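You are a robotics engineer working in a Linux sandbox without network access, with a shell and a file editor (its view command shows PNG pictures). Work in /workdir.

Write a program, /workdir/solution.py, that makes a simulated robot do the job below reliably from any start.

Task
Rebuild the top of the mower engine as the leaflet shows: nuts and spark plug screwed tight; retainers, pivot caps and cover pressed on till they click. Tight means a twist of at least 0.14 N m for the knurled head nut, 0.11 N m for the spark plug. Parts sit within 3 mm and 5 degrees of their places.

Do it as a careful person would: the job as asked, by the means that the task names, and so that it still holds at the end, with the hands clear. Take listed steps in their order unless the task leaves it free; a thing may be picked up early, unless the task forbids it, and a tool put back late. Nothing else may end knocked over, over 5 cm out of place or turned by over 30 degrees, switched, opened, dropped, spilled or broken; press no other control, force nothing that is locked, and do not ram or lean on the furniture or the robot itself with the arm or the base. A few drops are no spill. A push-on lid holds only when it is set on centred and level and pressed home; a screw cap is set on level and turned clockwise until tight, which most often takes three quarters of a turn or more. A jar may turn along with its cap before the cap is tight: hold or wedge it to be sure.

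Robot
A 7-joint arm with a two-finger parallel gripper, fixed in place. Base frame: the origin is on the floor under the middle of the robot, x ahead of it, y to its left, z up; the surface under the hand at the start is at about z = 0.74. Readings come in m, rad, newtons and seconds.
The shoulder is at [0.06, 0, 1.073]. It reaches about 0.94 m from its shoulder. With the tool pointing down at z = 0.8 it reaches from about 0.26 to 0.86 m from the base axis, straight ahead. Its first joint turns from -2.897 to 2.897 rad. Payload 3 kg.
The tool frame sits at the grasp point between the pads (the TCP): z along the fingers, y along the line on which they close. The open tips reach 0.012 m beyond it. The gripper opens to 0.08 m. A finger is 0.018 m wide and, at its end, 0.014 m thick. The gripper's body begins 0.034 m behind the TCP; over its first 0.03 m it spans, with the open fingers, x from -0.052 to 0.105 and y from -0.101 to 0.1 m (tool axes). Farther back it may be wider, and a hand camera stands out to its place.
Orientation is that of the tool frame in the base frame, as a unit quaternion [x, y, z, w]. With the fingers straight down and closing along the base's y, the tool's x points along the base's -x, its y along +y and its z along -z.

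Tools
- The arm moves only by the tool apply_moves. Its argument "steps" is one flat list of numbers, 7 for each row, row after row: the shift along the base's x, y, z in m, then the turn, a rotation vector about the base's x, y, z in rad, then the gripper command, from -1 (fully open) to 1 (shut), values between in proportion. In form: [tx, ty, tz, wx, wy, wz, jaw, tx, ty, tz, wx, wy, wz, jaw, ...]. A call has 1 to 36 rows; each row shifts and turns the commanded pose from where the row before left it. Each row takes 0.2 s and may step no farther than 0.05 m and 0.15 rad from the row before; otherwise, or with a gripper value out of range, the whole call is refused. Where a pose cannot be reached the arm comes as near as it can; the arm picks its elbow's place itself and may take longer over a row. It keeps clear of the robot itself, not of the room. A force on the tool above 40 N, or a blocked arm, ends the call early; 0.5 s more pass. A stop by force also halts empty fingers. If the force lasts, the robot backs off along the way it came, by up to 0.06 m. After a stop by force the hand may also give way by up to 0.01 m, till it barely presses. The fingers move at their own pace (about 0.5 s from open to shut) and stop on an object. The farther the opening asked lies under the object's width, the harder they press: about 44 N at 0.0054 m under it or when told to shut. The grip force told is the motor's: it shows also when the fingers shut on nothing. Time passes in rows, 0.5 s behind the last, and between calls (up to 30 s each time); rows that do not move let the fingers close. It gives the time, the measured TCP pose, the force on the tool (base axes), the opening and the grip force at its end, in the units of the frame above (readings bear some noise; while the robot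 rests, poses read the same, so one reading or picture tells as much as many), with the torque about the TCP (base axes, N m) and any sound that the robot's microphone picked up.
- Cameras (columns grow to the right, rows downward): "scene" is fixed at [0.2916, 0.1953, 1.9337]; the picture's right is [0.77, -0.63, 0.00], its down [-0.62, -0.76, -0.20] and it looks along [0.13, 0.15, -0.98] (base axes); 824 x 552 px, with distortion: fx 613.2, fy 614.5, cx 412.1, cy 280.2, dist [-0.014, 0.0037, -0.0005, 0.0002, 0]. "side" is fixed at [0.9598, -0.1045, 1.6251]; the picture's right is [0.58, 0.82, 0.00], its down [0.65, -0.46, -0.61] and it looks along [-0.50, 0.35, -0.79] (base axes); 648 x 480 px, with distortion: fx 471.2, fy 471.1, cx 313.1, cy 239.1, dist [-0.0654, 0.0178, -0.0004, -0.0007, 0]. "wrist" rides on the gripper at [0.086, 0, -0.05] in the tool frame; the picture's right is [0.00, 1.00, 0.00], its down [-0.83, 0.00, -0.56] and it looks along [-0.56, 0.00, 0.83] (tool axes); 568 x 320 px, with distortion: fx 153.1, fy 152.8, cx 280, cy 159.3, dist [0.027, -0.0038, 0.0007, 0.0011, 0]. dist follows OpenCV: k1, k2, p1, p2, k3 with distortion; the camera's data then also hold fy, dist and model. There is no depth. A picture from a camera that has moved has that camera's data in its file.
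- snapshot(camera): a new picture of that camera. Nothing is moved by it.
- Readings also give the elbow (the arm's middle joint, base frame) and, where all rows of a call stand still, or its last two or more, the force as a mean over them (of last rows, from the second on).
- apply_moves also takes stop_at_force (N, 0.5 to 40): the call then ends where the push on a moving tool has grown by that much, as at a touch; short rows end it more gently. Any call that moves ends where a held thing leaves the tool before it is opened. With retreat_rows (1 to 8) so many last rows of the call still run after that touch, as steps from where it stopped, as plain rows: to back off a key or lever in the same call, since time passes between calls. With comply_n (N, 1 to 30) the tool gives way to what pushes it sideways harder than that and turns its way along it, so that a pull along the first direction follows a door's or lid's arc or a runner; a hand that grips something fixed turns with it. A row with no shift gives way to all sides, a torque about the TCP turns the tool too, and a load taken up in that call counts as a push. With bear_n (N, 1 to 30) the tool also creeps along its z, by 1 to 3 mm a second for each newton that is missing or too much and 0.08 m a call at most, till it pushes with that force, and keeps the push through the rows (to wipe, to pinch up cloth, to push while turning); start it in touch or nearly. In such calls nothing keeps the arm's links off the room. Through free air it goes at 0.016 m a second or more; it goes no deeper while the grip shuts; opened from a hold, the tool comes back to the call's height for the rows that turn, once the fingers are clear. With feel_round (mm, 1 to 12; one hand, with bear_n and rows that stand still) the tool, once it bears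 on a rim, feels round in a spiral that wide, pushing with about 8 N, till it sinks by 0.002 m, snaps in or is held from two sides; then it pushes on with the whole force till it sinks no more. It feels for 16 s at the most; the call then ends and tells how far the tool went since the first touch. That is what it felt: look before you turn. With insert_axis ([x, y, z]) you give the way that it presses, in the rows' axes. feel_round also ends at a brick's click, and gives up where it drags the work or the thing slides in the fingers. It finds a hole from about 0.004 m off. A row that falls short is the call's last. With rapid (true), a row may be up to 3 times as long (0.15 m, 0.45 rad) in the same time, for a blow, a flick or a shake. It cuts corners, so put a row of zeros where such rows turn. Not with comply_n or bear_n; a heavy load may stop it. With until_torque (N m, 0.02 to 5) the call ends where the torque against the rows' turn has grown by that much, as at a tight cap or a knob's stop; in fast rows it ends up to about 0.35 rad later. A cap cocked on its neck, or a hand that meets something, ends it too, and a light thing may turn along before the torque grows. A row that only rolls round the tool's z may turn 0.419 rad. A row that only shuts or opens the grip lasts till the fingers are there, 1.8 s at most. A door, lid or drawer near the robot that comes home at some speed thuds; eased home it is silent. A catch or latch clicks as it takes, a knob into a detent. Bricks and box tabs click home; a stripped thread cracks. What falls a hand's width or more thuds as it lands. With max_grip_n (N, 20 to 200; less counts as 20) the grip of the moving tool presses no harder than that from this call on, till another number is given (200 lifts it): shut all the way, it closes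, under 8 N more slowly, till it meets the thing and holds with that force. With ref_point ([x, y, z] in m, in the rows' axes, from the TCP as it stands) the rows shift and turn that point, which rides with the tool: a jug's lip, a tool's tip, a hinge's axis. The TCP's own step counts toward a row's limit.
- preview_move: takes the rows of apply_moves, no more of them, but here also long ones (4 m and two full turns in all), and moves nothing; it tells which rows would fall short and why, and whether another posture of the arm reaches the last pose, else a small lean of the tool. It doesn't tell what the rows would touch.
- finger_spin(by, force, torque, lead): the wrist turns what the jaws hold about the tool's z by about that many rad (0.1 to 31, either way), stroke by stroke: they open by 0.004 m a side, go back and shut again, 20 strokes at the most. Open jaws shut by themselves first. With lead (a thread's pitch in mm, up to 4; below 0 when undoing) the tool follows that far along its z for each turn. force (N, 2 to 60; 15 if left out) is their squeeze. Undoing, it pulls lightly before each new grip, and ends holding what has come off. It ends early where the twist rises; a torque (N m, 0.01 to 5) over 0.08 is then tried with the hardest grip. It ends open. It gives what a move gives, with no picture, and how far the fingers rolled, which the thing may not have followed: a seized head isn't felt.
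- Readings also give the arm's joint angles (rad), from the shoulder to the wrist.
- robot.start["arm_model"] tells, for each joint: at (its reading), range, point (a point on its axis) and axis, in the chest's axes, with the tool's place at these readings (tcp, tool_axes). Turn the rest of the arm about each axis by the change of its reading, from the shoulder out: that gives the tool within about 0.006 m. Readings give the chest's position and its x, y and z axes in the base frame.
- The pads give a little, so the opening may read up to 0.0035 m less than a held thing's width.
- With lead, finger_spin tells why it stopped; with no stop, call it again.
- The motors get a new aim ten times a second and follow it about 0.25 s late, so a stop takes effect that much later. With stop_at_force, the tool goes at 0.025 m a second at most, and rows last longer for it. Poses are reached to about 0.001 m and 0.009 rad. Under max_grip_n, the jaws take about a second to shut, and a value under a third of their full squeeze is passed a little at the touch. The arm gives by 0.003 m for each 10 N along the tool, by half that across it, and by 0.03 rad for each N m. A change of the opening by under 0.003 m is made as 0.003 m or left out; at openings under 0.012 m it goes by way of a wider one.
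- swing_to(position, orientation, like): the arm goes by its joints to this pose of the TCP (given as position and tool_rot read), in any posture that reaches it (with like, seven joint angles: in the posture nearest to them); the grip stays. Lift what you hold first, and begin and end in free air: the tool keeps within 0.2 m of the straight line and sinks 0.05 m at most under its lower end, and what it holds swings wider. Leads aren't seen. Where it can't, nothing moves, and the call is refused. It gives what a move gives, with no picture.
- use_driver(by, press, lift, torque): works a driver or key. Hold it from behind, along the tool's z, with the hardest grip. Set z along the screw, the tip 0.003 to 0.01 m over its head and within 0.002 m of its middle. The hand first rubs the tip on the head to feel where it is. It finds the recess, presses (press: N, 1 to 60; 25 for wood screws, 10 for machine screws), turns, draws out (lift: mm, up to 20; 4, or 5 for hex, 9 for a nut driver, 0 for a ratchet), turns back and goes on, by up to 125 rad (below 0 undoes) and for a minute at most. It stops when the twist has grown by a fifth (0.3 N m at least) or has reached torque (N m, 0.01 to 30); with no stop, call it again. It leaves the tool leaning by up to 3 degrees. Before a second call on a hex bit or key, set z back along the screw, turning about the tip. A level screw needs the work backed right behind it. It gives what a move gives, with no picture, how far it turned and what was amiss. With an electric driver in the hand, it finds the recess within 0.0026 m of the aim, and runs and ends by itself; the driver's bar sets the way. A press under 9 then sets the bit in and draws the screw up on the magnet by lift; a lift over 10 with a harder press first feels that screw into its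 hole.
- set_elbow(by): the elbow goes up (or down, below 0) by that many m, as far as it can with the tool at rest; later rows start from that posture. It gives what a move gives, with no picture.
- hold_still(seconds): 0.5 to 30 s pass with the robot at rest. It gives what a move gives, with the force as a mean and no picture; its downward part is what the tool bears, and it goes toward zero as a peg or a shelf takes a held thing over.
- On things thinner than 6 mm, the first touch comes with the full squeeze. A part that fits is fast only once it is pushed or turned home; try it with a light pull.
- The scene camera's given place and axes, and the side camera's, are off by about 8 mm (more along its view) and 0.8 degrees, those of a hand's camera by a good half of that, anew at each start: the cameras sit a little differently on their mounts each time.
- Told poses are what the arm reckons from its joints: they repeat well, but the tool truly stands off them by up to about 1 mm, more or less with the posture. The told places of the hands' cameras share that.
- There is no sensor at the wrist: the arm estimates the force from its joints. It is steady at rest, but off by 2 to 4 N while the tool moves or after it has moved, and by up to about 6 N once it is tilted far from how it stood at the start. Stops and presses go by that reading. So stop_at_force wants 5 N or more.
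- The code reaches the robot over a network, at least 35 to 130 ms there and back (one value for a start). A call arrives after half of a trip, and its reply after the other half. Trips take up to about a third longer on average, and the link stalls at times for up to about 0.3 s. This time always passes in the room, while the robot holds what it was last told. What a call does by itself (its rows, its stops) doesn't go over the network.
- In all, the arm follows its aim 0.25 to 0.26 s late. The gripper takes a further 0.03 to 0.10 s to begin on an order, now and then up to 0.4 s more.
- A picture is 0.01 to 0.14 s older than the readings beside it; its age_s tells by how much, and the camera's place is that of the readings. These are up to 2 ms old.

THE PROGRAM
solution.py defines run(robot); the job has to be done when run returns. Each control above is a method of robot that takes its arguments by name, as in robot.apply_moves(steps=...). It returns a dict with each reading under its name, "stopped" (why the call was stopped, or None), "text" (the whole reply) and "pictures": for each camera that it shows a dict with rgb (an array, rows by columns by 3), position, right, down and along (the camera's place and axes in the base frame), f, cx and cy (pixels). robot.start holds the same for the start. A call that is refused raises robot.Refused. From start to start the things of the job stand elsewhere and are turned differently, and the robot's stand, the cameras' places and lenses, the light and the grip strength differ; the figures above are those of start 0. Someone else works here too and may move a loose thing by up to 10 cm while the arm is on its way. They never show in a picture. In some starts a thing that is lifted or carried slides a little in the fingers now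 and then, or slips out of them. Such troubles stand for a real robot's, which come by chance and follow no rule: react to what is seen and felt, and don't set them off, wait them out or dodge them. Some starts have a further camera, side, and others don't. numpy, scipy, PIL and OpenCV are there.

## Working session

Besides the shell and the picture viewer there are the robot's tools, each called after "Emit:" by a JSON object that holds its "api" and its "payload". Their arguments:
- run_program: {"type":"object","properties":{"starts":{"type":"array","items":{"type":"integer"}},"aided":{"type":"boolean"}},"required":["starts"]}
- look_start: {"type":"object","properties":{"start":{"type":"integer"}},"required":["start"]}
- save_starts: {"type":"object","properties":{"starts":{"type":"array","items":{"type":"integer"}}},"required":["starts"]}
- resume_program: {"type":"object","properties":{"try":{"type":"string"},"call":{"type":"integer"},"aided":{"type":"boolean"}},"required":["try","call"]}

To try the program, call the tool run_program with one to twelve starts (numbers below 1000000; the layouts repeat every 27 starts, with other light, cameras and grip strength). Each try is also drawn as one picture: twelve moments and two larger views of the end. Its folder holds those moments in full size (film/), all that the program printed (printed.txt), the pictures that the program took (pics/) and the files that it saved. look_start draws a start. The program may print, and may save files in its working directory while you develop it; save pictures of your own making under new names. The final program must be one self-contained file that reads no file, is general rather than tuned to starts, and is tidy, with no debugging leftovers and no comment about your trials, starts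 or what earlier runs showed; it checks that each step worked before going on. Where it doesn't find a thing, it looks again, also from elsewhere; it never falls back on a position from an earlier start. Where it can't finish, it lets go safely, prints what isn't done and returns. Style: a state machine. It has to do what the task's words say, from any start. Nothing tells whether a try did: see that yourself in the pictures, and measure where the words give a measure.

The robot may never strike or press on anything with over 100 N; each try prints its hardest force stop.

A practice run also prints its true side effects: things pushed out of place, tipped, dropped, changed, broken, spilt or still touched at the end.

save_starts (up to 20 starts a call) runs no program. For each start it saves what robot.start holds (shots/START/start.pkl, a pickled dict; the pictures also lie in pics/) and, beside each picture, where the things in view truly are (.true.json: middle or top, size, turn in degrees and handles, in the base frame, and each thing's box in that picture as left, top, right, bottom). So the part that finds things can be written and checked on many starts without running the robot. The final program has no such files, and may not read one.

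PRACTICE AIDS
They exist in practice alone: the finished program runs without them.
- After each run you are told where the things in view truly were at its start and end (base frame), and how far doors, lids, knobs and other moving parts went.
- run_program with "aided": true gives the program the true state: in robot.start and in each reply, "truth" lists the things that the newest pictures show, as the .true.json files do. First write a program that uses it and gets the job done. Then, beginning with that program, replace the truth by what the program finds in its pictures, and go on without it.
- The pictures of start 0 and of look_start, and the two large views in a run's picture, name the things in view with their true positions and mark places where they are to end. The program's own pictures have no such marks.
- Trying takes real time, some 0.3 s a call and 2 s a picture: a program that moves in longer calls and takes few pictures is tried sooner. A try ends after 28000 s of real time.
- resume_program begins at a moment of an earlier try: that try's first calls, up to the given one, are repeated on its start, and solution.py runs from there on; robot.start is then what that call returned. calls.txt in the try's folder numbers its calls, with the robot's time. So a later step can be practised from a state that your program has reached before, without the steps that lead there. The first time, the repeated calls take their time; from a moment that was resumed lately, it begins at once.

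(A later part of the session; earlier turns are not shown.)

```bash
cd /workdir; cat src/h_plan.py src/i_bench.py
```

```text
# ------------------------------------------------------------------------------------------------
# Grasps
# ------------------------------------------------------------------------------------------------

@dataclass(eq=False)
class Grasp:
    tool: Pose          # the tool in the thing's frame before the jaws close ...
    held: Pose          # ... and after they have pulled the thing straight
    width: float
    opening: float
    cost: float = 0.0


@dataclass
class Seat:
    """A place where the jaws can close on a thing, in the frame of its patch on the table."""
    width: float
    tips: float         # height of the finger tips, and the highest that still gives a hold
    highest: float
    yaws: tuple
    ys: tuple = (0,)
    spare: float = 9.0
    skew: float = 0.0   # degrees by which the closing jaws may turn the thing
    cost: float = 0.0

    def grasp(self, kind, y, yaw, pitch, skew=0.0, roll=0.0, aside=0.0, spare=None, along=None):
        opening = min(self.width / np.cos(skew) + 18 * abs(np.tan(skew)) + (spare or self.spare), 80)
        along = np.clip(pitch / (6 * DEG), -3.5, 3.5) if along is None else along
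        height = max(self.tips, 2 + (9 - along * np.sign(pitch)) * np.sin(abs(pitch))
                     + (opening / 2 + 14 + abs(aside)) * np.sin(abs(roll)))
        if height + self.width / 2 * np.sin(abs(roll)) > self.highest:
            return None
        frame = kind.rest.inverse() @ at(0, y, height)
        held = frame @ at(R=pointing(yaw, pitch)) @ at(-along, 0, -12)
        tool = (frame @ at(R=pointing(yaw + skew, pitch) @ turn([1, 0, 0], roll))
                @ at(-along, aside, -12))
        return Grasp(tool, held, self.width, opening,
                     self.cost + (abs(pitch) / 2 + abs(skew) / 3 + abs(roll)) / DEG + abs(y - self.ys[0]) / 3)


ANY_YAW, ACROSS, ALONG = tuple(range(0, 360, 15)), (90, 270), (0, 180)
SEATS = {
    HEAD: [Seat(59, 35.5, 40, ACROSS, (1,), 15)],
    COVER: [Seat(66.4, 38, 45, ACROSS, (0,), 14), Seat(18, 58, 63, ANY_YAW, spare=14, skew=8, cost=10)],
    ROCKER: [Seat(16, 2, 7, ACROSS, (0, -12, 12, -23, 23), skew=40),
             Seat(66, 2, 7, ALONG, spare=14, skew=8, cost=10)],
    PLUG: [Seat(13, 3, 8.5, ACROSS, (-10, -20, -30, 33), 11, 35, 10), Seat(23, 3, 8.5, ACROSS, (12,), 9, 30, 10),
           Seat(70, 3, 8.5, ALONG, spare=10, cost=30)],
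    ROD: [Seat(6, ROD_LENGTH - 14, ROD_LENGTH, ACROSS, spare=14),
          Seat(6, ROD_LENGTH - 14, ROD_LENGTH, ANY_YAW, spare=14, cost=15)],
    NUT: [Seat(18, 6, 13, ANY_YAW, spare=10, skew=8)],
    SPRING: [Seat(20, 11, 14, ANY_YAW, skew=8)],
    RETAINER: [Seat(20, 2, 5.8, ANY_YAW, skew=8)],
    CAP: [Seat(14.6, 7.5, 12, ANY_YAW, skew=8)],
}


def plain_grasps(kind, seats=None, pitches=(0, -10, 10, -20, 18, -30, -40)):
    grasps = [seat.grasp(kind, y, yaw * DEG, pitch * DEG) for seat in seats or SEATS[kind]
              for y in seat.ys for yaw in seat.yaws for pitch in pitches]
    return [grasp for grasp in grasps if grasp]


def mounting_grasps(kind):
    """The holds from which a thing can be put in its place."""
    if kind is PLUG:
        tools = [PLUG.rest.inverse() @ at(0, -13, 16.5, pointing(-90 * DEG, -pitch * DEG)) for pitch in (35, 42, 28)]
        return [Grasp(tool, tool, 13, 24, 7 * k) for k, tool in enumerate(tools)]
    if kind is ROD:
        return plain_grasps(kind)
    return plain_grasps(kind, [replace(SEATS[kind][0], ys=SEATS[kind][0].ys[:1])], (0,))


def makeshift_grasps(kind, count=5000):
    """Many skewed, leant and lopsided holds, for moving a thing out of a tight corner."""
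    dice, grasps = np.random.default_rng(0), []
    for seat in dice.choice(SEATS[kind], count):
        spare = dice.choice([6.0, seat.spare])
        grasps.append(seat.grasp(kind, dice.choice(seat.ys), dice.choice(seat.yaws) * DEG,
                                 dice.uniform(-50, 26) * DEG, dice.uniform(-1, 1) * seat.skew * DEG,
                                 dice.triangular(-16, 0, 16) * DEG * (kind not in (HEAD, COVER)),
                                 dice.uniform(-1, 1) * (spare / 2 - 2), spare, dice.uniform(-4, 4)))
    return [grasp for grasp in grasps if grasp]


def load_balls(thing):
    """Balls that cover a thing, in the frame in which its pose is given."""
    points = []
    for low, high, radius in thing.kind.boxes:
        ticks = [np.unique(np.linspace(a, b, int((b - a) / 16) + 2)) for a, b in zip(low, high)]
        points.append(lattice(*ticks, 0)[:, :3])
        points += [ring(*corner, radius, 6) for corner in lattice(*[t[[0, -1]] for t in ticks[:2]], ticks[2], 0)[:, :3]]
    points = np.unique(np.vstack(points), axis=0)
    return np.c_[thing.pose.points(points) / MM, np.full(len(points), 4.0)]


# ------------------------------------------------------------------------------------------------
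# Planning
# ------------------------------------------------------------------------------------------------

@dataclass
class Spot:
    """A tool pose with its posture, and the way from there up to where the arm can swing freely."""
    pose: Pose
    joints: np.ndarray
    way: list
    top_joints: np.ndarray


class Planner:
    """Knows where everything stands and finds ways for the arm that keep clear of it."""

    HOVER = 50.0
    SWIVELS = (0.0, 0.45, -0.45, 0.8, -0.8)

    def __init__(self, chain, table, things, care=6.0):
        self.chain, self.table, self.things = chain, table, things
        self.care = care    # the room that the hand's body is given; the arm gets twice as much
        foot = Pose(np.r_[chain.shoulder[:2], table])
        self.body = [Solid(foot, *upright(100, -100, 220)), Solid(foot, *upright(130, 220, 420))]

    def rate(self, poses, gap, but=(), load=None, seed=None, swivel=None):
        """The room (mm) to spare at each tool pose, below 0 if there is none, and the postures."""
        solids = solids_of(thing for thing in self.things if thing not in but)
        balls = np.array([hand_balls(one, self.care) for one in np.atleast_1d(gap)])
        if load is not None:
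            balls = np.concatenate([balls, load_balls(load)[None]], 1)
        radii = balls[0, :, 3]
        centres = (np.array([pose.p for pose in poses])[:, None]
                   + balls[..., :3] @ np.array([pose.R.T for pose in poses]) * MM)
        spare = room(solids + self.body, centres, radii)
        spare[((centres[..., 2] - self.table) / MM - radii).min(1) < -0.5] = -99
        q, some = np.zeros((len(poses), 7)), np.flatnonzero(spare > -10)
        if len(some):
            seed = None if seed is None else np.broadcast_to(seed, q.shape)[some]
            q[some], good = self.chain.solve([poses[k] for k in some], swivel, seed)
            centres, radii = self.chain.arm_balls(q[some])
            radii = radii + 2 * self.care
            good &= ((centres[..., 2] - self.table) / MM - radii).min(1) > 0
            spare[some] = np.where(good, np.minimum(spare[some], room(solids, centres, radii)), -99)
        return spare, q

    def passes(self, start, joints, poses, gap, but=(), load=None, margin=0.0):
        """The posture at the end of straight lines through the poses, or None if they are barred."""
        path = [start]
        for pose in poses:
            path += between(path[-1], pose, 12, 0.1)
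        rolls = np.cumsum([0] + [rotvec(a.R.T @ b.R)[2] for a, b in zip(path, path[1:])])
        spare, q = self.rate(path, gap, but, load, joints + np.outer(rolls, np.eye(7)[6]))
        smooth = abs(np.diff(q, axis=0)).max() < 0.5
        least = min(max(spare[0], -8) - 0.5, max(spare[-1] - 0.5, 0), margin)
        return q[-1] if smooth and spare[1:].min() >= least else None

    def way_up(self, pose, joints, gap, load=None):
        """A Spot for the pose, or None if there is no way from it up above everything."""
        balls = np.vstack([hand_balls(gap, self.care)] + ([] if load is None else [load_balls(load)]))
        azimuth, radius = self.chain.azimuth(pose.p), self.chain.radius(pose.p)
        lean = rotvec(pose.R @ pointing(bearing(pose.R)).T)
        tops = []
        for aside, wanted, upright_share in itertools.product(
                (0, 0.25, -0.25), (np.clip(radius, 0.38, 0.7), 0.62, 0.48), (0, 1)):
            R = turn(UP, aside) @ turn(lean, -upright_share) @ pose.R
            height = self.table + (320 - ((balls[:, :3] @ R[2]) - balls[:, 3]).min()) * MM
            tops.append(Pose(np.r_[self.chain.shoulder[:2], max(height, pose.p[2])]
                             + wanted * heading(azimuth + aside), R))
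        spare, _ = self.rate(tops, gap, (), load, joints)
        tops = [top for top, free in zip(tops, spare) if free > 0][:8]
        for shift in (0 * UP, 50 * UP, -50 * pose.R[:, 2], 120 * UP, -120 * pose.R[:, 2], 220 * UP):
            first = pose.shifted(shift * MM)
            halfway = self.passes(pose, joints, [first], gap, (), load)
            for top in tops if halfway is not None else ():
                end = self.passes(first, halfway, [top], gap, (), load)
                if end is not None and abs(end[2]) < max(1.4, abs(joints[2]) + 0.2):
                    return Spot(pose, joints, [first, top], end)
        return None

    def first(self, poses, gap, load=None, suits=None):
        """The Spot of the first of the tool poses that has room and whose posture suits, or None."""
        for swivel in self.SWIVELS:
            spare, q = self.rate(poses, gap, (), load, swivel=swivel)
            for k in np.flatnonzero(spare >= 0)[:24]:
                spot = (suits is None or suits(poses[k], q[k])) and self.way_up(poses[k], q[k], gap, load)
                if spot:
                    return spot
        return None

    def grasps(self, thing, choice, but=()):
        """(grasp, posture) for those of the grasps that have room, the most promising first."""
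        for swivel in self.SWIVELS:
            spare, q = self.rate([thing.pose @ grasp.tool for grasp in choice],
                                 [grasp.opening for grasp in choice], (thing, *but), swivel=swivel)
            cost = ([grasp.cost for grasp in choice] + 10 * np.maximum(abs(q[:, 6]) - 2.2, 0)
                    + 30 * np.maximum(1.0 - q[:, 3], 0) - 12 / self.care * np.minimum(spare, 8))
            yield from [(choice[k], q[k]) for k in np.argsort(cost) if spare[k] >= 0][:10]

    def approach(self, thing, grasp, joints, load=None):
        """The Spot from which the tool goes straight to the grasp and comes back, or None."""
        tool = thing.pose @ grasp.tool
        inward = -heading(self.chain.azimuth(tool.p))
        for back in (-tool.R[:, 2], UP, unit(UP + 0.5 * inward), unit(UP - 0.5 * inward)):
            hover = tool.shifted(back * self.HOVER * MM)
            there = self.passes(tool, joints, [hover], grasp.opening, (thing,))
            if there is not None:
                spot = self.way_up(hover, there, grasp.opening, load)
                if spot:
                    return spot
        return None


# ------------------------------------------------------------------------------------------------
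# The bench: what stands where, and how the arm gets about, looks, picks up and puts down
# ------------------------------------------------------------------------------------------------

# Places on the table, in the engine's frame, from above which it is looked over.
SURVEYS = ([(0, 170), (190, 130), (380, 20), (220, -100), (-150, -120), (-380, 0), (-200, 110)],
           [(-110, 180), (110, 190), (320, 170), (450, -90), (160, 0), (30, -170), (-170, -10),
            (-330, -120), (-400, 140)])
ROD_SLOTS = (0, 55)


class Bench:
    def __init__(self, robot):
        self.arm = Arm(robot)
        self.chain = self.arm.chain
        self.level, self.deck, self.table = TABLE_GUESS, None, None
        self.fixed, self.loose, self.mounted = [], [], []
        self.kept_free = []             # (centres, radii) of balls within which nothing is put down
        self.load = self.grasp = None   # the thing in the hand, in the tool's frame, and its grasp
        self.care = 6.0

    @property
    def things(self):
        return self.fixed + self.loose + self.mounted

    @property
    def planner(self):
        return Planner(self.chain, self.level, self.things, self.care)

    @property
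    def knows_all(self):
        return all(len(self.all_of(kind)) == kind.count for kind in (ROD, *LOOSE))

    def all_of(self, kind):
        return [thing for thing in self.things if thing.kind is kind]

    def above(self, goal):
        """How far (mm) the tool is above a pose."""
        return (self.arm.pose.p[2] - goal.p[2]) / MM

    def sweep(self, path, gap):
        """(centres, radii) of balls that cover the hand and the arm along a path, and some more."""
        balls = hand_balls(gap, 6)
        centres, radii = self.chain.arm_balls(self.chain.solve(path, 0.0)[0])
        return [(np.array([pose.points(balls[:, :3]) for pose in path]), balls[:, 3] + 4), (centres, radii + 14)]

    def in_the_way(self, solids):
        return any(room(solids, centres, radii).min() < 0 for centres, radii in self.kept_free)

    # Getting about

    def rise(self):
        """Goes up to where the arm can swing freely."""
        arm = self.arm
        spot = self.planner.way_up(arm.pose, arm.joints, arm.gap, self.load)
        if spot is None:
            arm.touch(arm.pose.shifted(-40 * MM * arm.pose.R[:, 2]), 10)
            spot = self.planner.way_up(arm.pose, arm.joints, arm.gap, self.load)
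        if spot is None:
            raise Trouble("there is no free way up")
        arm.glide(*spot.way)

    def swing(self, top, joints, splits=2):
        """Swings to a pose above everything; in stages if the robot finds no way at one go."""
        arm = self.arm
        if arm.swing(top, joints):
            return
        note("swing refused", a=arm.joints, b=joints)
        if not splits:
            raise Trouble("the arm finds no way to swing")
        middle = (arm.joints + joints)[None] / 2
        p, R, _, _ = self.chain.forward(middle)
        height = max(p[0, 2], top.p[2], arm.pose.p[2]) + 40 * MM
        stage = Pose(np.r_[self.chain.shoulder[:2], height] + 0.6 * heading(self.chain.azimuth(p[0])),
                     pointing(bearing(R[0])))
        self.swing(stage, self.chain.solve([stage], 0.0)[0][0], splits - 1)
        self.swing(top, joints, splits - 1)

    def get_clear(self):
        """Backs the hand out after a trouble; returns the load, as last held, if that is lost."""
        arm, lost = self.arm, None
        if self.load and (arm.dropped or arm.gap < self.grasp.width / 3):
            lost = Thing(self.load.kind, arm.pose @ self.load.pose)
            self.load = self.grasp = None
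        if not self.load and arm.opening < arm.gap + 4:
            arm.grip(arm.gap + 8)
        back = UP if self.load else -arm.pose.R[:, 2]
        arm.touch(arm.pose.shifted(45 * MM * back), 20, 0)
        return lost

    def travel(self, spot, opening=None):
        arm, way = self.arm, [spot.pose]
        opening = arm.opening if opening is None else opening
        end = None
        if apart(arm.pose.p, spot.pose.p) < 150:
            end = self.planner.passes(arm.pose, arm.joints, way, max(arm.gap, opening), (), self.load, 10)
        if end is None or abs(end - spot.joints).max() > 0.25:
            self.rise()
            self.swing(spot.way[-1], spot.top_joints)
            way = spot.way[-2::-1] + way
        arm.opening = opening
        arm.glide(*way)

    def view_from(self, poses):
        """A picture from the first of the tool poses that can be reached, or None."""
        spot = self.planner.first(poses, self.arm.gap, self.load)
        if spot is None:
            return None
        self.travel(spot)
        return self.arm.look()

    def view_of(self, target, distance, pitch=-34, yaws=(0, 180)):
        """A picture of a point from above, or from nearer to the robot if that is out of reach."""
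        azimuth = self.chain.azimuth(target)
        return self.view_from([self.arm.viewpoint(target - back * MM * heading(azimuth), azimuth + yaw * DEG,
                                                  pitch * DEG, distance)
                               for back in range(0, 300, 30) for yaw in yaws])

    # Looking

    def locate_block(self):
        """Finds the block, and by its known shape how the camera sits on the hand."""
        arm, deck = self.arm, None
        ahead = self.chain.azimuth(arm.pose.p)
        for aside in (0, -50, 50, -100, 100):
            target = np.r_[self.chain.shoulder[:2], self.level] + 0.52 * heading(ahead + aside * DEG)
            view = self.view_of(target, 520, -30)
            deck = view and find_deck(view, self.level)
            if deck:
                break
        if not deck:
            raise Trouble("the engine block is not in sight")
        self.fixed = [Thing(BLOCK, deck)]
        azimuth = self.chain.azimuth(deck.p)
        views = [self.view_from([arm.viewpoint(deck(0, 10), azimuth + yaw * DEG, (pitch + more) * DEG, distance)
                                 for more in (0, 10, 20)])
                 for yaw, pitch, distance in ((0, -30, 230), (-90, 0, 190), (180, -10, 190), (90, 0, 190), (0, 0, 165))]
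        views = [view for view in views if view]
        deck = self.calibrate(views, deck, FLAT_ANY_HEIGHT)
        tool = Pose(deck(0, 0, 12), pointing(deck.yaw + np.pi))
        spot = self.planner.first([tool.raised(40), tool.spun(np.pi).raised(40)], arm.SHUT)
        if spot is None:
            raise Trouble("the engine block is out of reach")
        self.travel(spot, arm.SHUT)
        arm.settle(spot.pose.raised(-33), 15)
        if not arm.touch(spot.pose.raised(-48), 5):
            raise Trouble("the fingers did not find the engine block")
        note("deck touch", above=self.above(tool), z=arm.pose.p[2] * 1e3 - 12)
        self.deck = self.calibrate(views, deck.raised(self.above(tool)), FLAT)
        self.level = self.deck(z=-DECK)[2]
        arm.glide(spot.pose)

    def calibrate(self, views, deck, freedom):
        """Fits the deck and the camera's offset on its mount to the views; returns the deck."""
        for reaches in [(11, 8, 6, 4, 3, 2, 1.5)] * 3 + [(2, 1.5)]:
            found = fit(views, deck_drawing, deck, freedom, reaches, calibrate=True)
            deck = found.pose
            for view in views:
                view.mount = found.mount
        note("calibrate", match=found.match, mount=found.mount * 1e3, z=deck.p[2] * 1e3)
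        if len(views) < 3 or found.match < 0.7:
            raise Trouble("the engine block could not be measured")
        self.arm.mount, self.fixed = found.mount, [Thing(BLOCK, deck)]
        return deck

    def survey(self):
        """Finds all that is still to be mounted; looks from other places if something is missing."""
        wanted = {kind: kind.count - sum(thing.kind is kind for thing in self.mounted) for kind in LOOSE}
        wanted = {kind: count for kind, count in wanted.items() if count}
        views = []
        for places in SURVEYS:
            views += [self.view_of(self.deck(x, y, -DECK), 410) for x, y in places]
            views = [view for view in views if view]
            if not self.all_of(LEAFLET):
                self.table = Table(views, self.deck, self.chain.shoulder)
                self.fixed += filter(None, [find_leaflet(self.table, self.deck)])
            self.fixed = [thing for thing in self.fixed if thing.kind is not HOLDER]
            stands = self.all_of(STAND) if GASKET in wanted else []
            known = [thing for thing in self.fixed + self.mounted if thing not in stands]
            found = find_things(views, {HOLDER: 1, **wanted}, known, self.table, self.deck.p, 720)
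            self.fixed += [thing for thing in found if thing.kind is HOLDER]
            self.loose = [thing for thing in found if thing.kind is not HOLDER]
            taken = sum(thing.kind is ROD for thing in self.mounted)
            for holder in self.all_of(HOLDER):
                rods = [Thing(ROD, holder.pose.moved(x, 0, 5)) for x in ROD_SLOTS]
                rods.sort(key=lambda rod: -fit(nearest_views(views, rod.pose(z=80), [], 3), ROD.drawing,
                                               rod.pose, ROUND, (3, 2, 1.5)).match)
                self.loose += rods[:ROD.count - taken]
            if not self.all_of(STAND):
                self.fixed += [Thing(STAND, gasket.pose) for gasket in self.all_of(GASKET)]
            if self.all_of(LEAFLET) and self.knows_all:
                return

    def view_near(self, thing):
        """A picture from where the hand is, without the other things."""
        others = [other for other in self.loose if other is not thing and other.kind is not ROD]
        return self.arm.look().without(solids_of(others))

    def sight(self, thing):
        """Measures a loose thing from where the hand is; False if it is not where it was."""
        view = self.view_near(thing)
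        if thing.kind is ROD:
            found = fit([view], ROD.drawing, thing.pose, (0.002, 0.002, 0, 0.04, 0.04, 0), (8, 6, 4, 3, 2, 1.5))
            found.pose = Pose(found.pose(z=ROD_LENGTH) - ROD_LENGTH * MM * UP, thing.pose.R)
            share = 1.0
        else:
            found = pinpoint([view], thing)
            share = colour_share(view, Thing(thing.kind, found.pose))
        note("sight", thing.kind.name, match=found.match, seen=found.seen, share=share, moved=apart(found.pose.p, thing.pose.p))
        if found.match < (0.45 if share > 0.35 else 0.65):
            return False
        thing.pose = found.pose
        return True

    def search(self, thing):
        """Looks from higher up for a thing that has been moved."""
        view = self.view_of(thing.patch.p, 290)
        stands = self.all_of(STAND) if thing.kind is GASKET else []
        known = [other for other in self.things if other not in (thing, *stands)]
        found = view and find_things([view], {thing.kind: 1}, known, self.table, thing.patch.p, 220)
        if not found:
            self.loose.remove(thing)
            raise Trouble(f"the {thing.kind.name} is not where it was")
        note("search", thing.kind.name, moved=apart(found[0].pose.p, thing.pose.p))
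        thing.pose = found[0].pose

    # Picking up and putting down

    def plan_pick(self, thing, choice, usable=None, planner=None):
        """(grasp, spot above it) for the best of the grasps that can be made and used, or None."""
        planner = planner or self.planner
        for grasp, joints in planner.grasps(thing, choice):
            if usable is None or usable(grasp):
                spot = planner.approach(thing, grasp, joints, Thing(thing.kind, grasp.held.inverse()))
                if spot:
                    return grasp, spot
        return None

    def pick(self, thing, choice, usable=None):
        """Picks the thing up with one of the grasps; False if none of them can be made."""
        arm, name = self.arm, thing.kind.name
        for _ in range(5):
            plan = self.plan_pick(thing, choice, usable)
            if plan is None:
                return False
            grasp, spot = plan
            planned = thing.pose @ grasp.tool
            self.travel(spot, grasp.opening)
            if not self.sight(thing):
                self.search(thing)
                continue
            tool = thing.pose @ grasp.tool
            spare, _ = self.planner.rate([tool], grasp.opening, (thing,), seed=arm.joints)
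            if apart(tool.p, planned.p) < 7 and abs(wrap(bearing(tool.R) - bearing(planned.R))) < 0.2 and spare[0] > -1:
                break
        else:
            raise Trouble(f"the {name} keeps moving")
        back = spot.pose.p - planned.p
        arm.settle(tool.shifted(0.6 * back))
        if arm.touch(tool, 8, 7):
            if self.above(tool) > 3:
                raise Trouble(f"the fingers met something on their way to the {name}")
            tool = tool.raised(self.above(tool) + 1)
        arm.settle(tool)
        miss = (thing.pose @ grasp.tool).local(arm.pose.p) * [1, 0, 1]
        arm.grip(arm.SHUT)
        note("grip", name, gap=arm.gap, force=arm.reply["grip_force"], miss=miss, cost=grasp.cost)
        if not -3.5 < arm.gap - grasp.width < 3:
            raise Trouble(f"the fingers did not close on the {name} as they should")
        self.loose.remove(thing)
        self.hold(thing.kind, grasp, grasp.held.inverse().shifted(-miss * MM))
        arm.glide(tool.shifted(back), step=15)
        if thing.kind is ROD:
            arm.glide(arm.aim.raised(10))
        return True

    def hold(self, kind, grasp, pose):
        self.load, self.grasp = Thing(kind, pose), grasp

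    def let_go(self, opening):
        """Opens the fingers; returns the thing that they held, as it now stands."""
        thing = Thing(self.load.kind, self.arm.pose @ self.load.pose)
        self.load = self.grasp = None
        self.arm.grip(opening)
        return thing

    def free_places(self, kind):
        """Poses on the table with room all round for the kind, the best first."""
        points = self.table.sheet.points[::5, ::5].reshape(-1, 3)
        size, radius = max(kind.half), self.chain.radius(points)
        points = points[(self.table.margin(points) > 45 + size) & (radius > 0.36) & (radius < 0.76)]
        solids = solids_of(self.things)
        low, high = (room(solids, (points + height * MM * UP)[:, None], np.zeros(1), enough)
                     for height, enough in ((5, size + 55.0), (90, 130.0)))
        merit = (low + high / 2 - 200 * np.maximum(abs(self.chain.radius(points) - 0.56) - 0.1, 0)
                 - 10 * np.linalg.norm(points - self.arm.pose.p, axis=1))
        best = (points[k] for k in np.argsort(-merit) if low[k] > size + 20
                and not self.in_the_way([Solid(Pose(points[k]), *upright(1.5 * size + 10, 0, 2 * size + 15))]))
        for point in itertools.islice(best, 0, 60, 3):
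            yield [Pose.flat(*point, self.chain.azimuth(point) + yaw * DEG) @ kind.rest for yaw in range(0, 360, 30)]

    def put_down(self, handy):
        """Sets the load down on the table at a place from which it is handy to take again."""
        arm, kind, held = self.arm, self.load.kind, self.load.pose.inverse()
        grasp = replace(self.grasp, tool=held, held=held)
        for poses in self.free_places(kind):
            planner = self.planner
            spare, joints = planner.rate([pose @ held for pose in poses], grasp.opening, swivel=0.0)
            for k in np.argsort(abs(joints[:, 4:]).sum(1)):
                thing = Thing(kind, poses[k])
                spot = spare[k] >= 0 and handy(thing) and planner.approach(thing, grasp, joints[k], self.load)
                if spot:
                    self.travel(spot)
                    tool = thing.pose @ held
                    arm.settle(tool.raised(16))
                    arm.touch(tool.raised(-1), 5, 8)
                    self.let_go(grasp.opening)
                    self.loose.append(thing)
                    arm.glide(arm.aim.shifted(spot.pose.p - tool.p), step=15)
                    return thing
        raise Trouble(f"there is no room to put the {kind.name} down")
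```

```bash
cd /workdir; cat src/ik_gasket.py src/k_job.py
```

```text
# ------------------------------------------------------------------------------------------------
# Taking the gasket. It is wider than the jaws and lies on two rails, so it is tipped up with one
# finger, its far edge caught behind the far rail, until it can be pinched by its faces.
# ------------------------------------------------------------------------------------------------

SCOOP = 52 * DEG        # how steeply the fingers point down when they scoop
SLANTS = np.array([0, 15]) * DEG
CLEAR = -34.5           # the shift on its stand at which the gasket can be tipped up
RAIL_GAP = 56.0         # of the fingers when they come at a rail, one of them pushing the gasket


def scooping(stand, lean, slant, gap=80.0):
    """The tool that has the gasket's near edge on its lower pad when the gasket leans this much.

    slant swings the wrist toward the robot.
    """
    R = (stand.R @ turn([np.sin(lean), 0, np.cos(lean)], slant) @ turn([0, 1, 0], SCOOP - 90 * DEG)
         @ pointing(90 * DEG))
    edge = stand(30 - 119 * np.cos(lean), 10 - 4 * np.sign(slant), 119 * np.sin(lean) - 8.3)
    pad = [9 * np.sign(slant), -np.sign(R[2, 1]) * gap / 2, 0]
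    return Pose(edge - R @ pad * MM, R)


def scoop_path(stand, slant):
    """The way of the open hand down beside the gasket, under its edge and up."""
    path = [scooping(stand, lean * DEG, slant) for lean in (6.7, *range(8, 54, 2))]
    beside = path[0].shifted(stand.R @ [-22, 0, 1.6] * MM)
    return [beside.raised(45), beside] + path


def scooped(slant):
    """The gasket as it comes to lie in the hand."""
    leaning = at(30, 0, -8.3, turn([0, 1, 0], SCOOP)) @ at(-59, 0, 0.75)
    return Thing(GASKET, scooping(at(), SCOOP, slant, 0).inverse() @ leaning)


def slide_path(way, hold):
    """The way of the hand down before the stand, onto a rail's end and on with the stand."""
    before = way[0].moved(y=-28) @ hold
    return [before.raised(50), before] + [pose @ hold for pose in way]


class Scooper(Bench):
    def __init__(self, robot):
        super().__init__(robot)
        self.slants = SLANTS    # those from which the gasket can be mounted
        self.stand_moves = []   # (way, hold) for each time that the stand has been slid

    def start_of(self, path, gap, planner=None):
        """The Spot from which the hand can run along a path at the gasket's stand, or None."""
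        planner = planner or self.planner
        but = self.all_of(GASKET) + self.all_of(STAND)
        return planner.first(path[:1], gap, suits=lambda pose, joints: joints[3] > 0.85 and planner.passes(
            pose, joints, path[1:], gap, but) is not None)

    def plan_scoop(self, stand):
        """(way, hold, slant): how to slide the stand, if at all, so that the scoop can be made."""
        planner = Planner(self.chain, self.level, self.fixed)
        solids = solids_of(thing for thing in self.fixed if thing is not stand)
        for slant in self.slants:
            if self.start_of(scoop_path(stand.pose, slant), 80, planner):
                return [], None, slant
        for slant, angle, pull, aside in itertools.product(self.slants, range(0, 100, 20), (50, 90), (0, 30, -30)):
            there = stand.pose.moved(aside, -pull)
            way = [stand.pose] + [there.spun(a * DEG, there(0, 10)) for a in range(0, angle + 1, 10)]
            rim = np.array([pose.points(slab(-60, 60, -40, 91, -10, 0, 10)) for pose in way[1:]])
            if room(solids, rim, np.zeros(1)).min() < 8 or not self.start_of(scoop_path(way[-1], slant), 80, planner):
                continue
            for x, pitch in itertools.product((-35, 35), (0, 12)):
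                hold = at(x, -38, -11.3, pointing(90 * DEG, pitch * DEG)) @ at(z=-12)
                if self.start_of(slide_path(way, hold), RAIL_GAP, planner):
                    return way, hold, slant
        raise Trouble("the gasket cannot be scooped up")

    def scoop_room(self, stand, way, hold, slant):
        """(centres, radii) of balls that cover what the hand, the arm and the gasket will sweep."""
        sweeps = self.sweep(scoop_path((way or [stand.pose])[-1], slant), 80)
        if way:
            rim = lattice(np.linspace(-55, 55, 5), np.linspace(-45, 85, 6), (-8,), 12)
            sweeps += [(np.array([pose.points(rim[:, :3]) for pose in way]), rim[:, 3]),
                       *self.sweep(slide_path(way, hold), RAIL_GAP)]
        return sweeps

    def slide_stand(self, way, hold):
        """Takes the stand by the near end of a rail and slides it over the table."""
        arm, (stand,) = self.arm, self.all_of(STAND)
        path = slide_path(way, hold)
        spot = self.start_of(path, RAIL_GAP)
        if spot is None:
            raise Trouble("there is no room to slide the gasket's stand")
        self.travel(spot, RAIL_GAP)
        arm.settle(path[1].raised(16))
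        if arm.touch(path[1], 8, 5) or arm.touch(way[0].moved(y=2) @ hold, 10):
            raise Trouble("the fingers met something on their way to the gasket's stand")
        arm.glide(path[2])
        arm.grip(arm.SHUT)
        note("rail", gap=arm.gap)
        if not 6 < arm.gap < 13:
            raise Trouble("the fingers did not close on the stand's rail")
        if not arm.follow(path[3:], 8):
            raise Trouble("the gasket's stand met something")
        stand.pose = way[-1]
        arm.grip(24)
        arm.glide(way[-1].moved(y=-5) @ hold, way[-1].moved(y=-5, z=50) @ hold, step=15)

    def return_stand(self):
        while self.stand_moves:
            way, hold = self.stand_moves.pop()
            self.slide_stand(way[::-1], at(y=10) @ hold)

    def measure_gasket(self, gasket, stand):
        """Looks how the gasket lies on its stand, and where that stands."""
        azimuth = self.chain.azimuth(stand.pose.p)
        view = self.view_from(
            [Pose(stand.pose(-15, 10, 85), pointing(stand.pose.yaw + 90 * DEG))]
            + [Pose(stand.pose(-15, 10, 95) - back * MM * heading(azimuth), pointing(azimuth)) for back in (0, 30, 60)])
        if view is None:
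            raise Trouble("the gasket is out of reach")
        if stand.pose is gasket.pose:
            seen = self.sight(gasket)
            if not seen:
                self.search(gasket)
            stand.pose = gasket.pose
            return seen
        for thing, freedom in ((gasket, FREE), (stand, FLAT)):
            level = Pose.flat(*thing.pose.p[:2], stand.pose.p[2], thing.pose.yaw)
            poses = [level.moved(x, y, 0, yaw * DEG) for x in np.arange(-21, 22, 1.5)
                     for y in np.arange(-12, 13, 2) for yaw in range(-9, 10, 3)]
            rows = thing.kind.drawing(thing.pose.local(view.camera.p))
            found = fit([view], thing.kind.drawing, poses[np.argmax(contrast(view, poses, rows, thing.kind.colour))], freedom)
            note("measure", thing.kind.name, match=found.match, seen=found.seen, at=thing.pose.local(found.pose.p), turn=rotvec(thing.pose.R.T @ found.pose.R) / DEG)
            if found.match > 0.5:
                thing.pose = found.pose
            elif thing is gasket:
                self.search(gasket)
                return False
            view = view.without(gasket.solids)
            view.paint(view.open, gasket.pose.points(ring(0, 0, 0, 31.5)), 1.0)
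        return True

    def shift_gasket(self, gasket, stand):
        """Works the gasket along its stand till its far edge is just clear of the far rail."""
        for _ in range(8):
            if self.measure_gasket(gasket, stand):
                left = np.array([CLEAR, 0, 0]) - stand.pose.local(gasket.pose.p) * [1, 1, 0]
                note("offset", left=left, yaw=wrap(gasket.pose.yaw - stand.pose.yaw) / DEG)
                if left[0] > 3:
                    self.push_gasket(gasket, stand, left)
                elif left[0] < -3 or abs(left[1]) > 7:
                    self.drag_gasket(gasket, stand, left)
                else:
                    return
        raise Trouble("the gasket does not slide on its stand")

    def drag_gasket(self, gasket, stand, left):
        """Strokes the gasket with the finger tips; it follows them part of the way."""
        arm, stroke = self.arm, stand.pose.R @ (1.5 * left * min(1, 33 / np.linalg.norm(left))) * MM
        for yaw in (90, 60, 120, 30, 150, 0, 180):
            end = Pose(stand.pose(-30, 10, 12), pointing(stand.pose.yaw + yaw * DEG))
            start = end.shifted(-stroke)
            spot = self.start_of([start.raised(30), start, end], arm.SHUT)
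            if spot:
                break
        else:
            raise Trouble("the gasket is out of reach")
        self.travel(spot, arm.SHUT)
        arm.settle(start.raised(9))
        if not arm.touch(start.raised(-4), 5):
            raise Trouble("the fingers did not find the gasket")
        note("gasket touch", above=self.above(end))
        arm.follow([arm.aim.raised(-0.8), end.raised(self.above(end) - 0.8)], 3)
        gasket.pose = gasket.pose.shifted(0.7 * stroke)
        arm.glide(arm.aim.raised(15))

    def push_gasket(self, gasket, stand, left):
        """Pushes the gasket back by its near edge with the side of a finger."""
        arm = self.arm
        end = Pose(stand.pose(CLEAR - 60 - 14.5, 10 - left[1], -2), pointing(stand.pose.yaw + 90 * DEG))
        start = end.shifted(stand.pose.R @ [-left[0] - 8, 0, 0] * MM)
        spot = self.start_of([start.raised(40), start, end], arm.SHUT)
        if spot is None:
            raise Trouble("the gasket is out of reach")
        self.travel(spot, arm.SHUT)
        arm.settle(start.raised(8))
        if arm.touch(start, 6):
            end = end.raised(self.above(end) + 0.5)
        arm.glide(end, step=4)
        gasket.pose = gasket.pose.shifted(stand.pose.R @ [left[0], 0, 0] * MM)
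        arm.glide(arm.aim.shifted(stand.pose.R @ [-5, 0, 0] * MM), start.raised(40))

    def take_gasket(self, gasket):
        arm, (stand,) = self.arm, self.all_of(STAND)
        self.shift_gasket(gasket, stand)
        middle = stand.pose.moved(0, stand.pose.local(gasket.pose.p)[1])
        for slant in self.slants:
            path = scoop_path(middle, slant)
            spot = self.start_of(path, 80)
            if spot:
                break
        else:
            raise Trouble("there is no room to scoop the gasket up")
        self.travel(spot, 80)
        arm.settle(path[1], 10)
        if arm.touch(path[2], 7) or not arm.send([(pose, 80.0) for pose in path[3:] + path[-1:]]):
            raise Trouble("the finger did not get under the gasket")
        view = arm.look()
        found = max((fit([view], gasket_drawing, middle @ at(x, 0, -8.3, turn([0, 1, 0], lean * DEG)) @ at(-60, 0, 1.5),
                         FREE, (5, 4, 3, 2, 1.5, 1.5)) for x, lean in ((30, 53), (33, 52), (36, 51), (39, 49), (42, 48), (46, 47))),
                    key=lambda found: found.match)
        seen = arm.pose.inverse() @ found.pose
        note("leaning", slant=slant / DEG, match=found.match, seen=found.seen, edge=seen(-60, 10) / MM, turn=rotvec(middle.R.T @ found.pose.R) / DEG, foot=middle.local(found.pose(60, 10)))
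        if found.match < 0.5:
            arm.send([(pose, 80.0) for pose in path[:0:-1]])
            raise Trouble("the gasket did not tip up")
        edge = seen(-60, seen.local(np.zeros(3))[1]) * [1, 0, 1]
        deeper = np.clip(edge[2] + 1 * MM, 0, 14 * MM) * UP
        arm.send([(scooping(middle, SCOOP, slant, gap) @ Pose(deeper), gap) for gap in range(72, 0, -8)])
        arm.grip(arm.SHUT)
        note("pinch", gap=arm.gap)
        if arm.gap < 0.15:
            raise Trouble("the fingers did not close on the gasket")
        straighten = turn(np.cross(seen.R[:, 2], [0, np.sign(seen.R[1, 2]), 0]), 1)
        pose = Pose(seen(-60, 10) * [1, 0, 1] - deeper, straighten @ seen.R).moved(60, -10, 0.75)
        note("held", tcp=pose.local(np.zeros(3)))
        self.loose.remove(gasket)
        self.hold(GASKET, Grasp(pose.inverse(), pose.inverse(), 1.5, 10), pose)
        arm.glide(arm.aim.raised(40), step=10)


# ------------------------------------------------------------------------------------------------
# The job
# ------------------------------------------------------------------------------------------------

class State(Enum):
    LOCATE = auto()     # find the block and calibrate the camera
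    SURVEY = auto()     # find the loose parts
    PREPARE = auto()    # move parts that are in the way now or would be out of reach later
    FETCH = auto()      # take the part for the next step
    MOUNT = auto()      # put it in its place
    FASTEN = auto()     # screw it tight
    CHECK = auto()      # look whether it sits as it should
    RECOVER = auto()    # get clear after a step that did not work
    FINISH = auto()     # let go, get clear and tell what is not done
    DONE = auto()


class Job(Fitter):
    PATIENCE = 7        # troubles that are borne within one step

    def __init__(self, robot):
        super().__init__(robot)
        self.steps = list(STEPS)
        self.troubles = 0
        self.state = State.LOCATE

    def run(self):
        while self.state is not State.DONE:
            checkpoint(self)
            try:
                self.state = getattr(self, "on_" + self.state.name.lower())()
            except (Trouble, ValueError, LookupError) as trouble:
                print(f"Trouble: {trouble}.")
                note("TROUBLE", trouble, "" if isinstance(trouble, Trouble) else __import__("traceback").format_exc()[-900:])
                self.troubles += 1
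                self.state = State.RECOVER if self.troubles <= self.PATIENCE else State.FINISH

    def on_locate(self):
        self.locate_block()
        return State.SURVEY

    def on_survey(self):
        self.survey()
        return State.PREPARE

    def on_prepare(self):
        if self.steps[0].kind is GASKET:
            self.make_room_for_gasket()
        elif self.steps[0].kind is HEAD:
            self.return_stand()
            self.kept_free = []
            self.clear_corners()
        return State.FETCH

    def on_fetch(self):
        step = self.steps[0]
        parts = [thing for thing in self.loose if thing.kind is step.kind]
        if not parts:
            raise Trouble(f"no {step.kind.name} is in sight")
        if step.kind is GASKET:
            self.take_gasket(parts[0])
            return State.MOUNT
        for part in parts:
            if self.pick(part, mounting_grasps(step.kind), self.usable(step)):
                return State.MOUNT
        self.relocate(parts[0])
        return State.FETCH

    def on_mount(self):
        self.mount(self.steps[0])
        return State.FASTEN

    def on_fasten(self):
        self.fasten(self.steps[0])
        return State.CHECK

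    def on_check(self):
        step = self.steps[0]
        if not self.inspect(step):
            self.mounted.pop()
            self.fast = False
            raise Trouble(f"the {step.kind.name} is not in its place")
        if not self.fast:
            return State.FASTEN
        self.steps.pop(0)
        self.troubles, self.fast = 0, False
        return State.PREPARE if self.steps else State.FINISH

    def on_recover(self):
        step, self.care = self.steps[0], 6.0
        lost = self.get_clear()
        if self.deck is None:
            return State.LOCATE
        if lost and apart(lost.pose.p, self.base(step)(*step.place)) < 10:
            self.mounted.append(Thing(lost.kind, Pose(self.base(step)(*step.place), lost.pose.level().R)))
        elif lost:
            self.loose.append(Thing(lost.kind, Pose.flat(*lost.patch.p[:2], self.level, lost.patch.yaw) @ lost.kind.rest))
        elif self.load:
            again = self.load.kind is step.kind and self.troubles % 3 and self.usable(step)(self.grasp)
            if again or self.load.kind is GASKET:
                return State.MOUNT
            self.set_aside()
        if len(self.mounted) + len(self.steps) > len(STEPS):
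            return State.CHECK
        return State.PREPARE if self.knows_all and self.troubles % 3 else State.SURVEY

    def on_finish(self):
        arm = self.arm
        with suppress(Trouble):
            if self.steps and self.get_clear() is None and self.load:
                self.put_down(lambda there: True)
        with suppress(Trouble):
            if self.load:
                arm.touch(arm.aim.raised((self.level - arm.aim.p[2]) / MM), 6, 0)
                self.let_go(arm.gap + 12)
            self.rise()
        print("Not done: " + ", ".join(step.kind.name for step in self.steps) + "."
              if self.steps else "The engine's top is rebuilt.")
        return State.DONE

    def make_room_for_gasket(self):
        """Clears what would be in the way of the scoop, and brings the stand within reach."""
        (gasket,), (stand,) = self.all_of(GASKET), self.all_of(STAND)
        self.slants = [slant for slant in SLANTS if self.plan_mount(STEPS[0], scooped(slant), 1.5)]
        way, hold, slant = self.plan_scoop(stand)
        self.kept_free = self.scoop_room(stand, way, hold, slant)
        for thing in [thing for thing in self.loose if thing is not gasket and self.in_the_way(thing.solids)]:
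            self.relocate(thing)
        if way:
            if not self.measure_gasket(gasket, stand):
                raise Trouble("the gasket has been moved")
            way[0] = stand.pose
            self.stand_moves.append((way, hold))
            self.slide_stand(way, hold)
            gasket.pose = stand.pose.moved(y=20)

    def clear_corners(self):
        """Moves the parts that could not be reached any more once the head is on."""
        ahead = [Thing(HEAD, self.deck.raised(HEAD_TOP)), Thing(PLUG, self.deck.moved(0, PLUG_Y, HEAD_TOP - 12))]
        planner = Planner(self.chain, self.level, self.fixed + ahead)
        for thing in [thing for thing in self.loose if thing.kind not in (HEAD, ROD)]:
            if not self.plan_pick(thing, plain_grasps(thing.kind), planner=planner):
                self.relocate(thing)

    def relocate(self, thing, waiting=()):
        """Moves a thing to a place from which it can be mounted, and first what is in its way."""
        note("relocate", thing.kind.name, at=self.deck.local(thing.pose.p))
        choice = plain_grasps(thing.kind)
        if not self.pick(thing, choice):
            self.search(thing)
            choice += makeshift_grasps(thing.kind)
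            for self.care in (6.0, 2.5):
                if self.pick(thing, choice) or (self.clear_way(thing, choice, waiting) and self.pick(thing, choice)):
                    break
            else:
                raise Trouble(f"the {thing.kind.name} cannot be reached")
        self.rise()
        self.care = 6.0
        self.set_aside()

    def clear_way(self, thing, choice, waiting):
        """Moves the loose things that keep the hand from a thing; False if that does not help."""
        others = [other for other in self.loose if other.kind is not ROD and other not in (thing, *waiting)]
        planner = Planner(self.chain, self.level, [one for one in self.things if one not in others], self.care)
        plan = self.plan_pick(thing, choice, planner=planner)
        if plan is None:
            return False
        grasp, spot = plan
        kept_free, care = self.kept_free, self.care
        self.kept_free = kept_free + self.sweep(between(spot.pose, thing.pose @ grasp.tool, 12, 0.1), grasp.opening)
        for other in [other for other in others if self.in_the_way(other.solids)]:
            self.relocate(other, (thing, *waiting))
        self.kept_free, self.care = kept_free, care
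        return True

    def set_aside(self):
        """Puts the load down at a place from which it can be mounted."""
        kind = self.load.kind
        step = next(step for step in self.steps if step.kind is kind)
        holds = list(filter(self.usable(step), mounting_grasps(kind)))
        self.put_down(lambda there: not holds or self.plan_pick(there, holds))


def run(robot):
    Job(robot).run()
```

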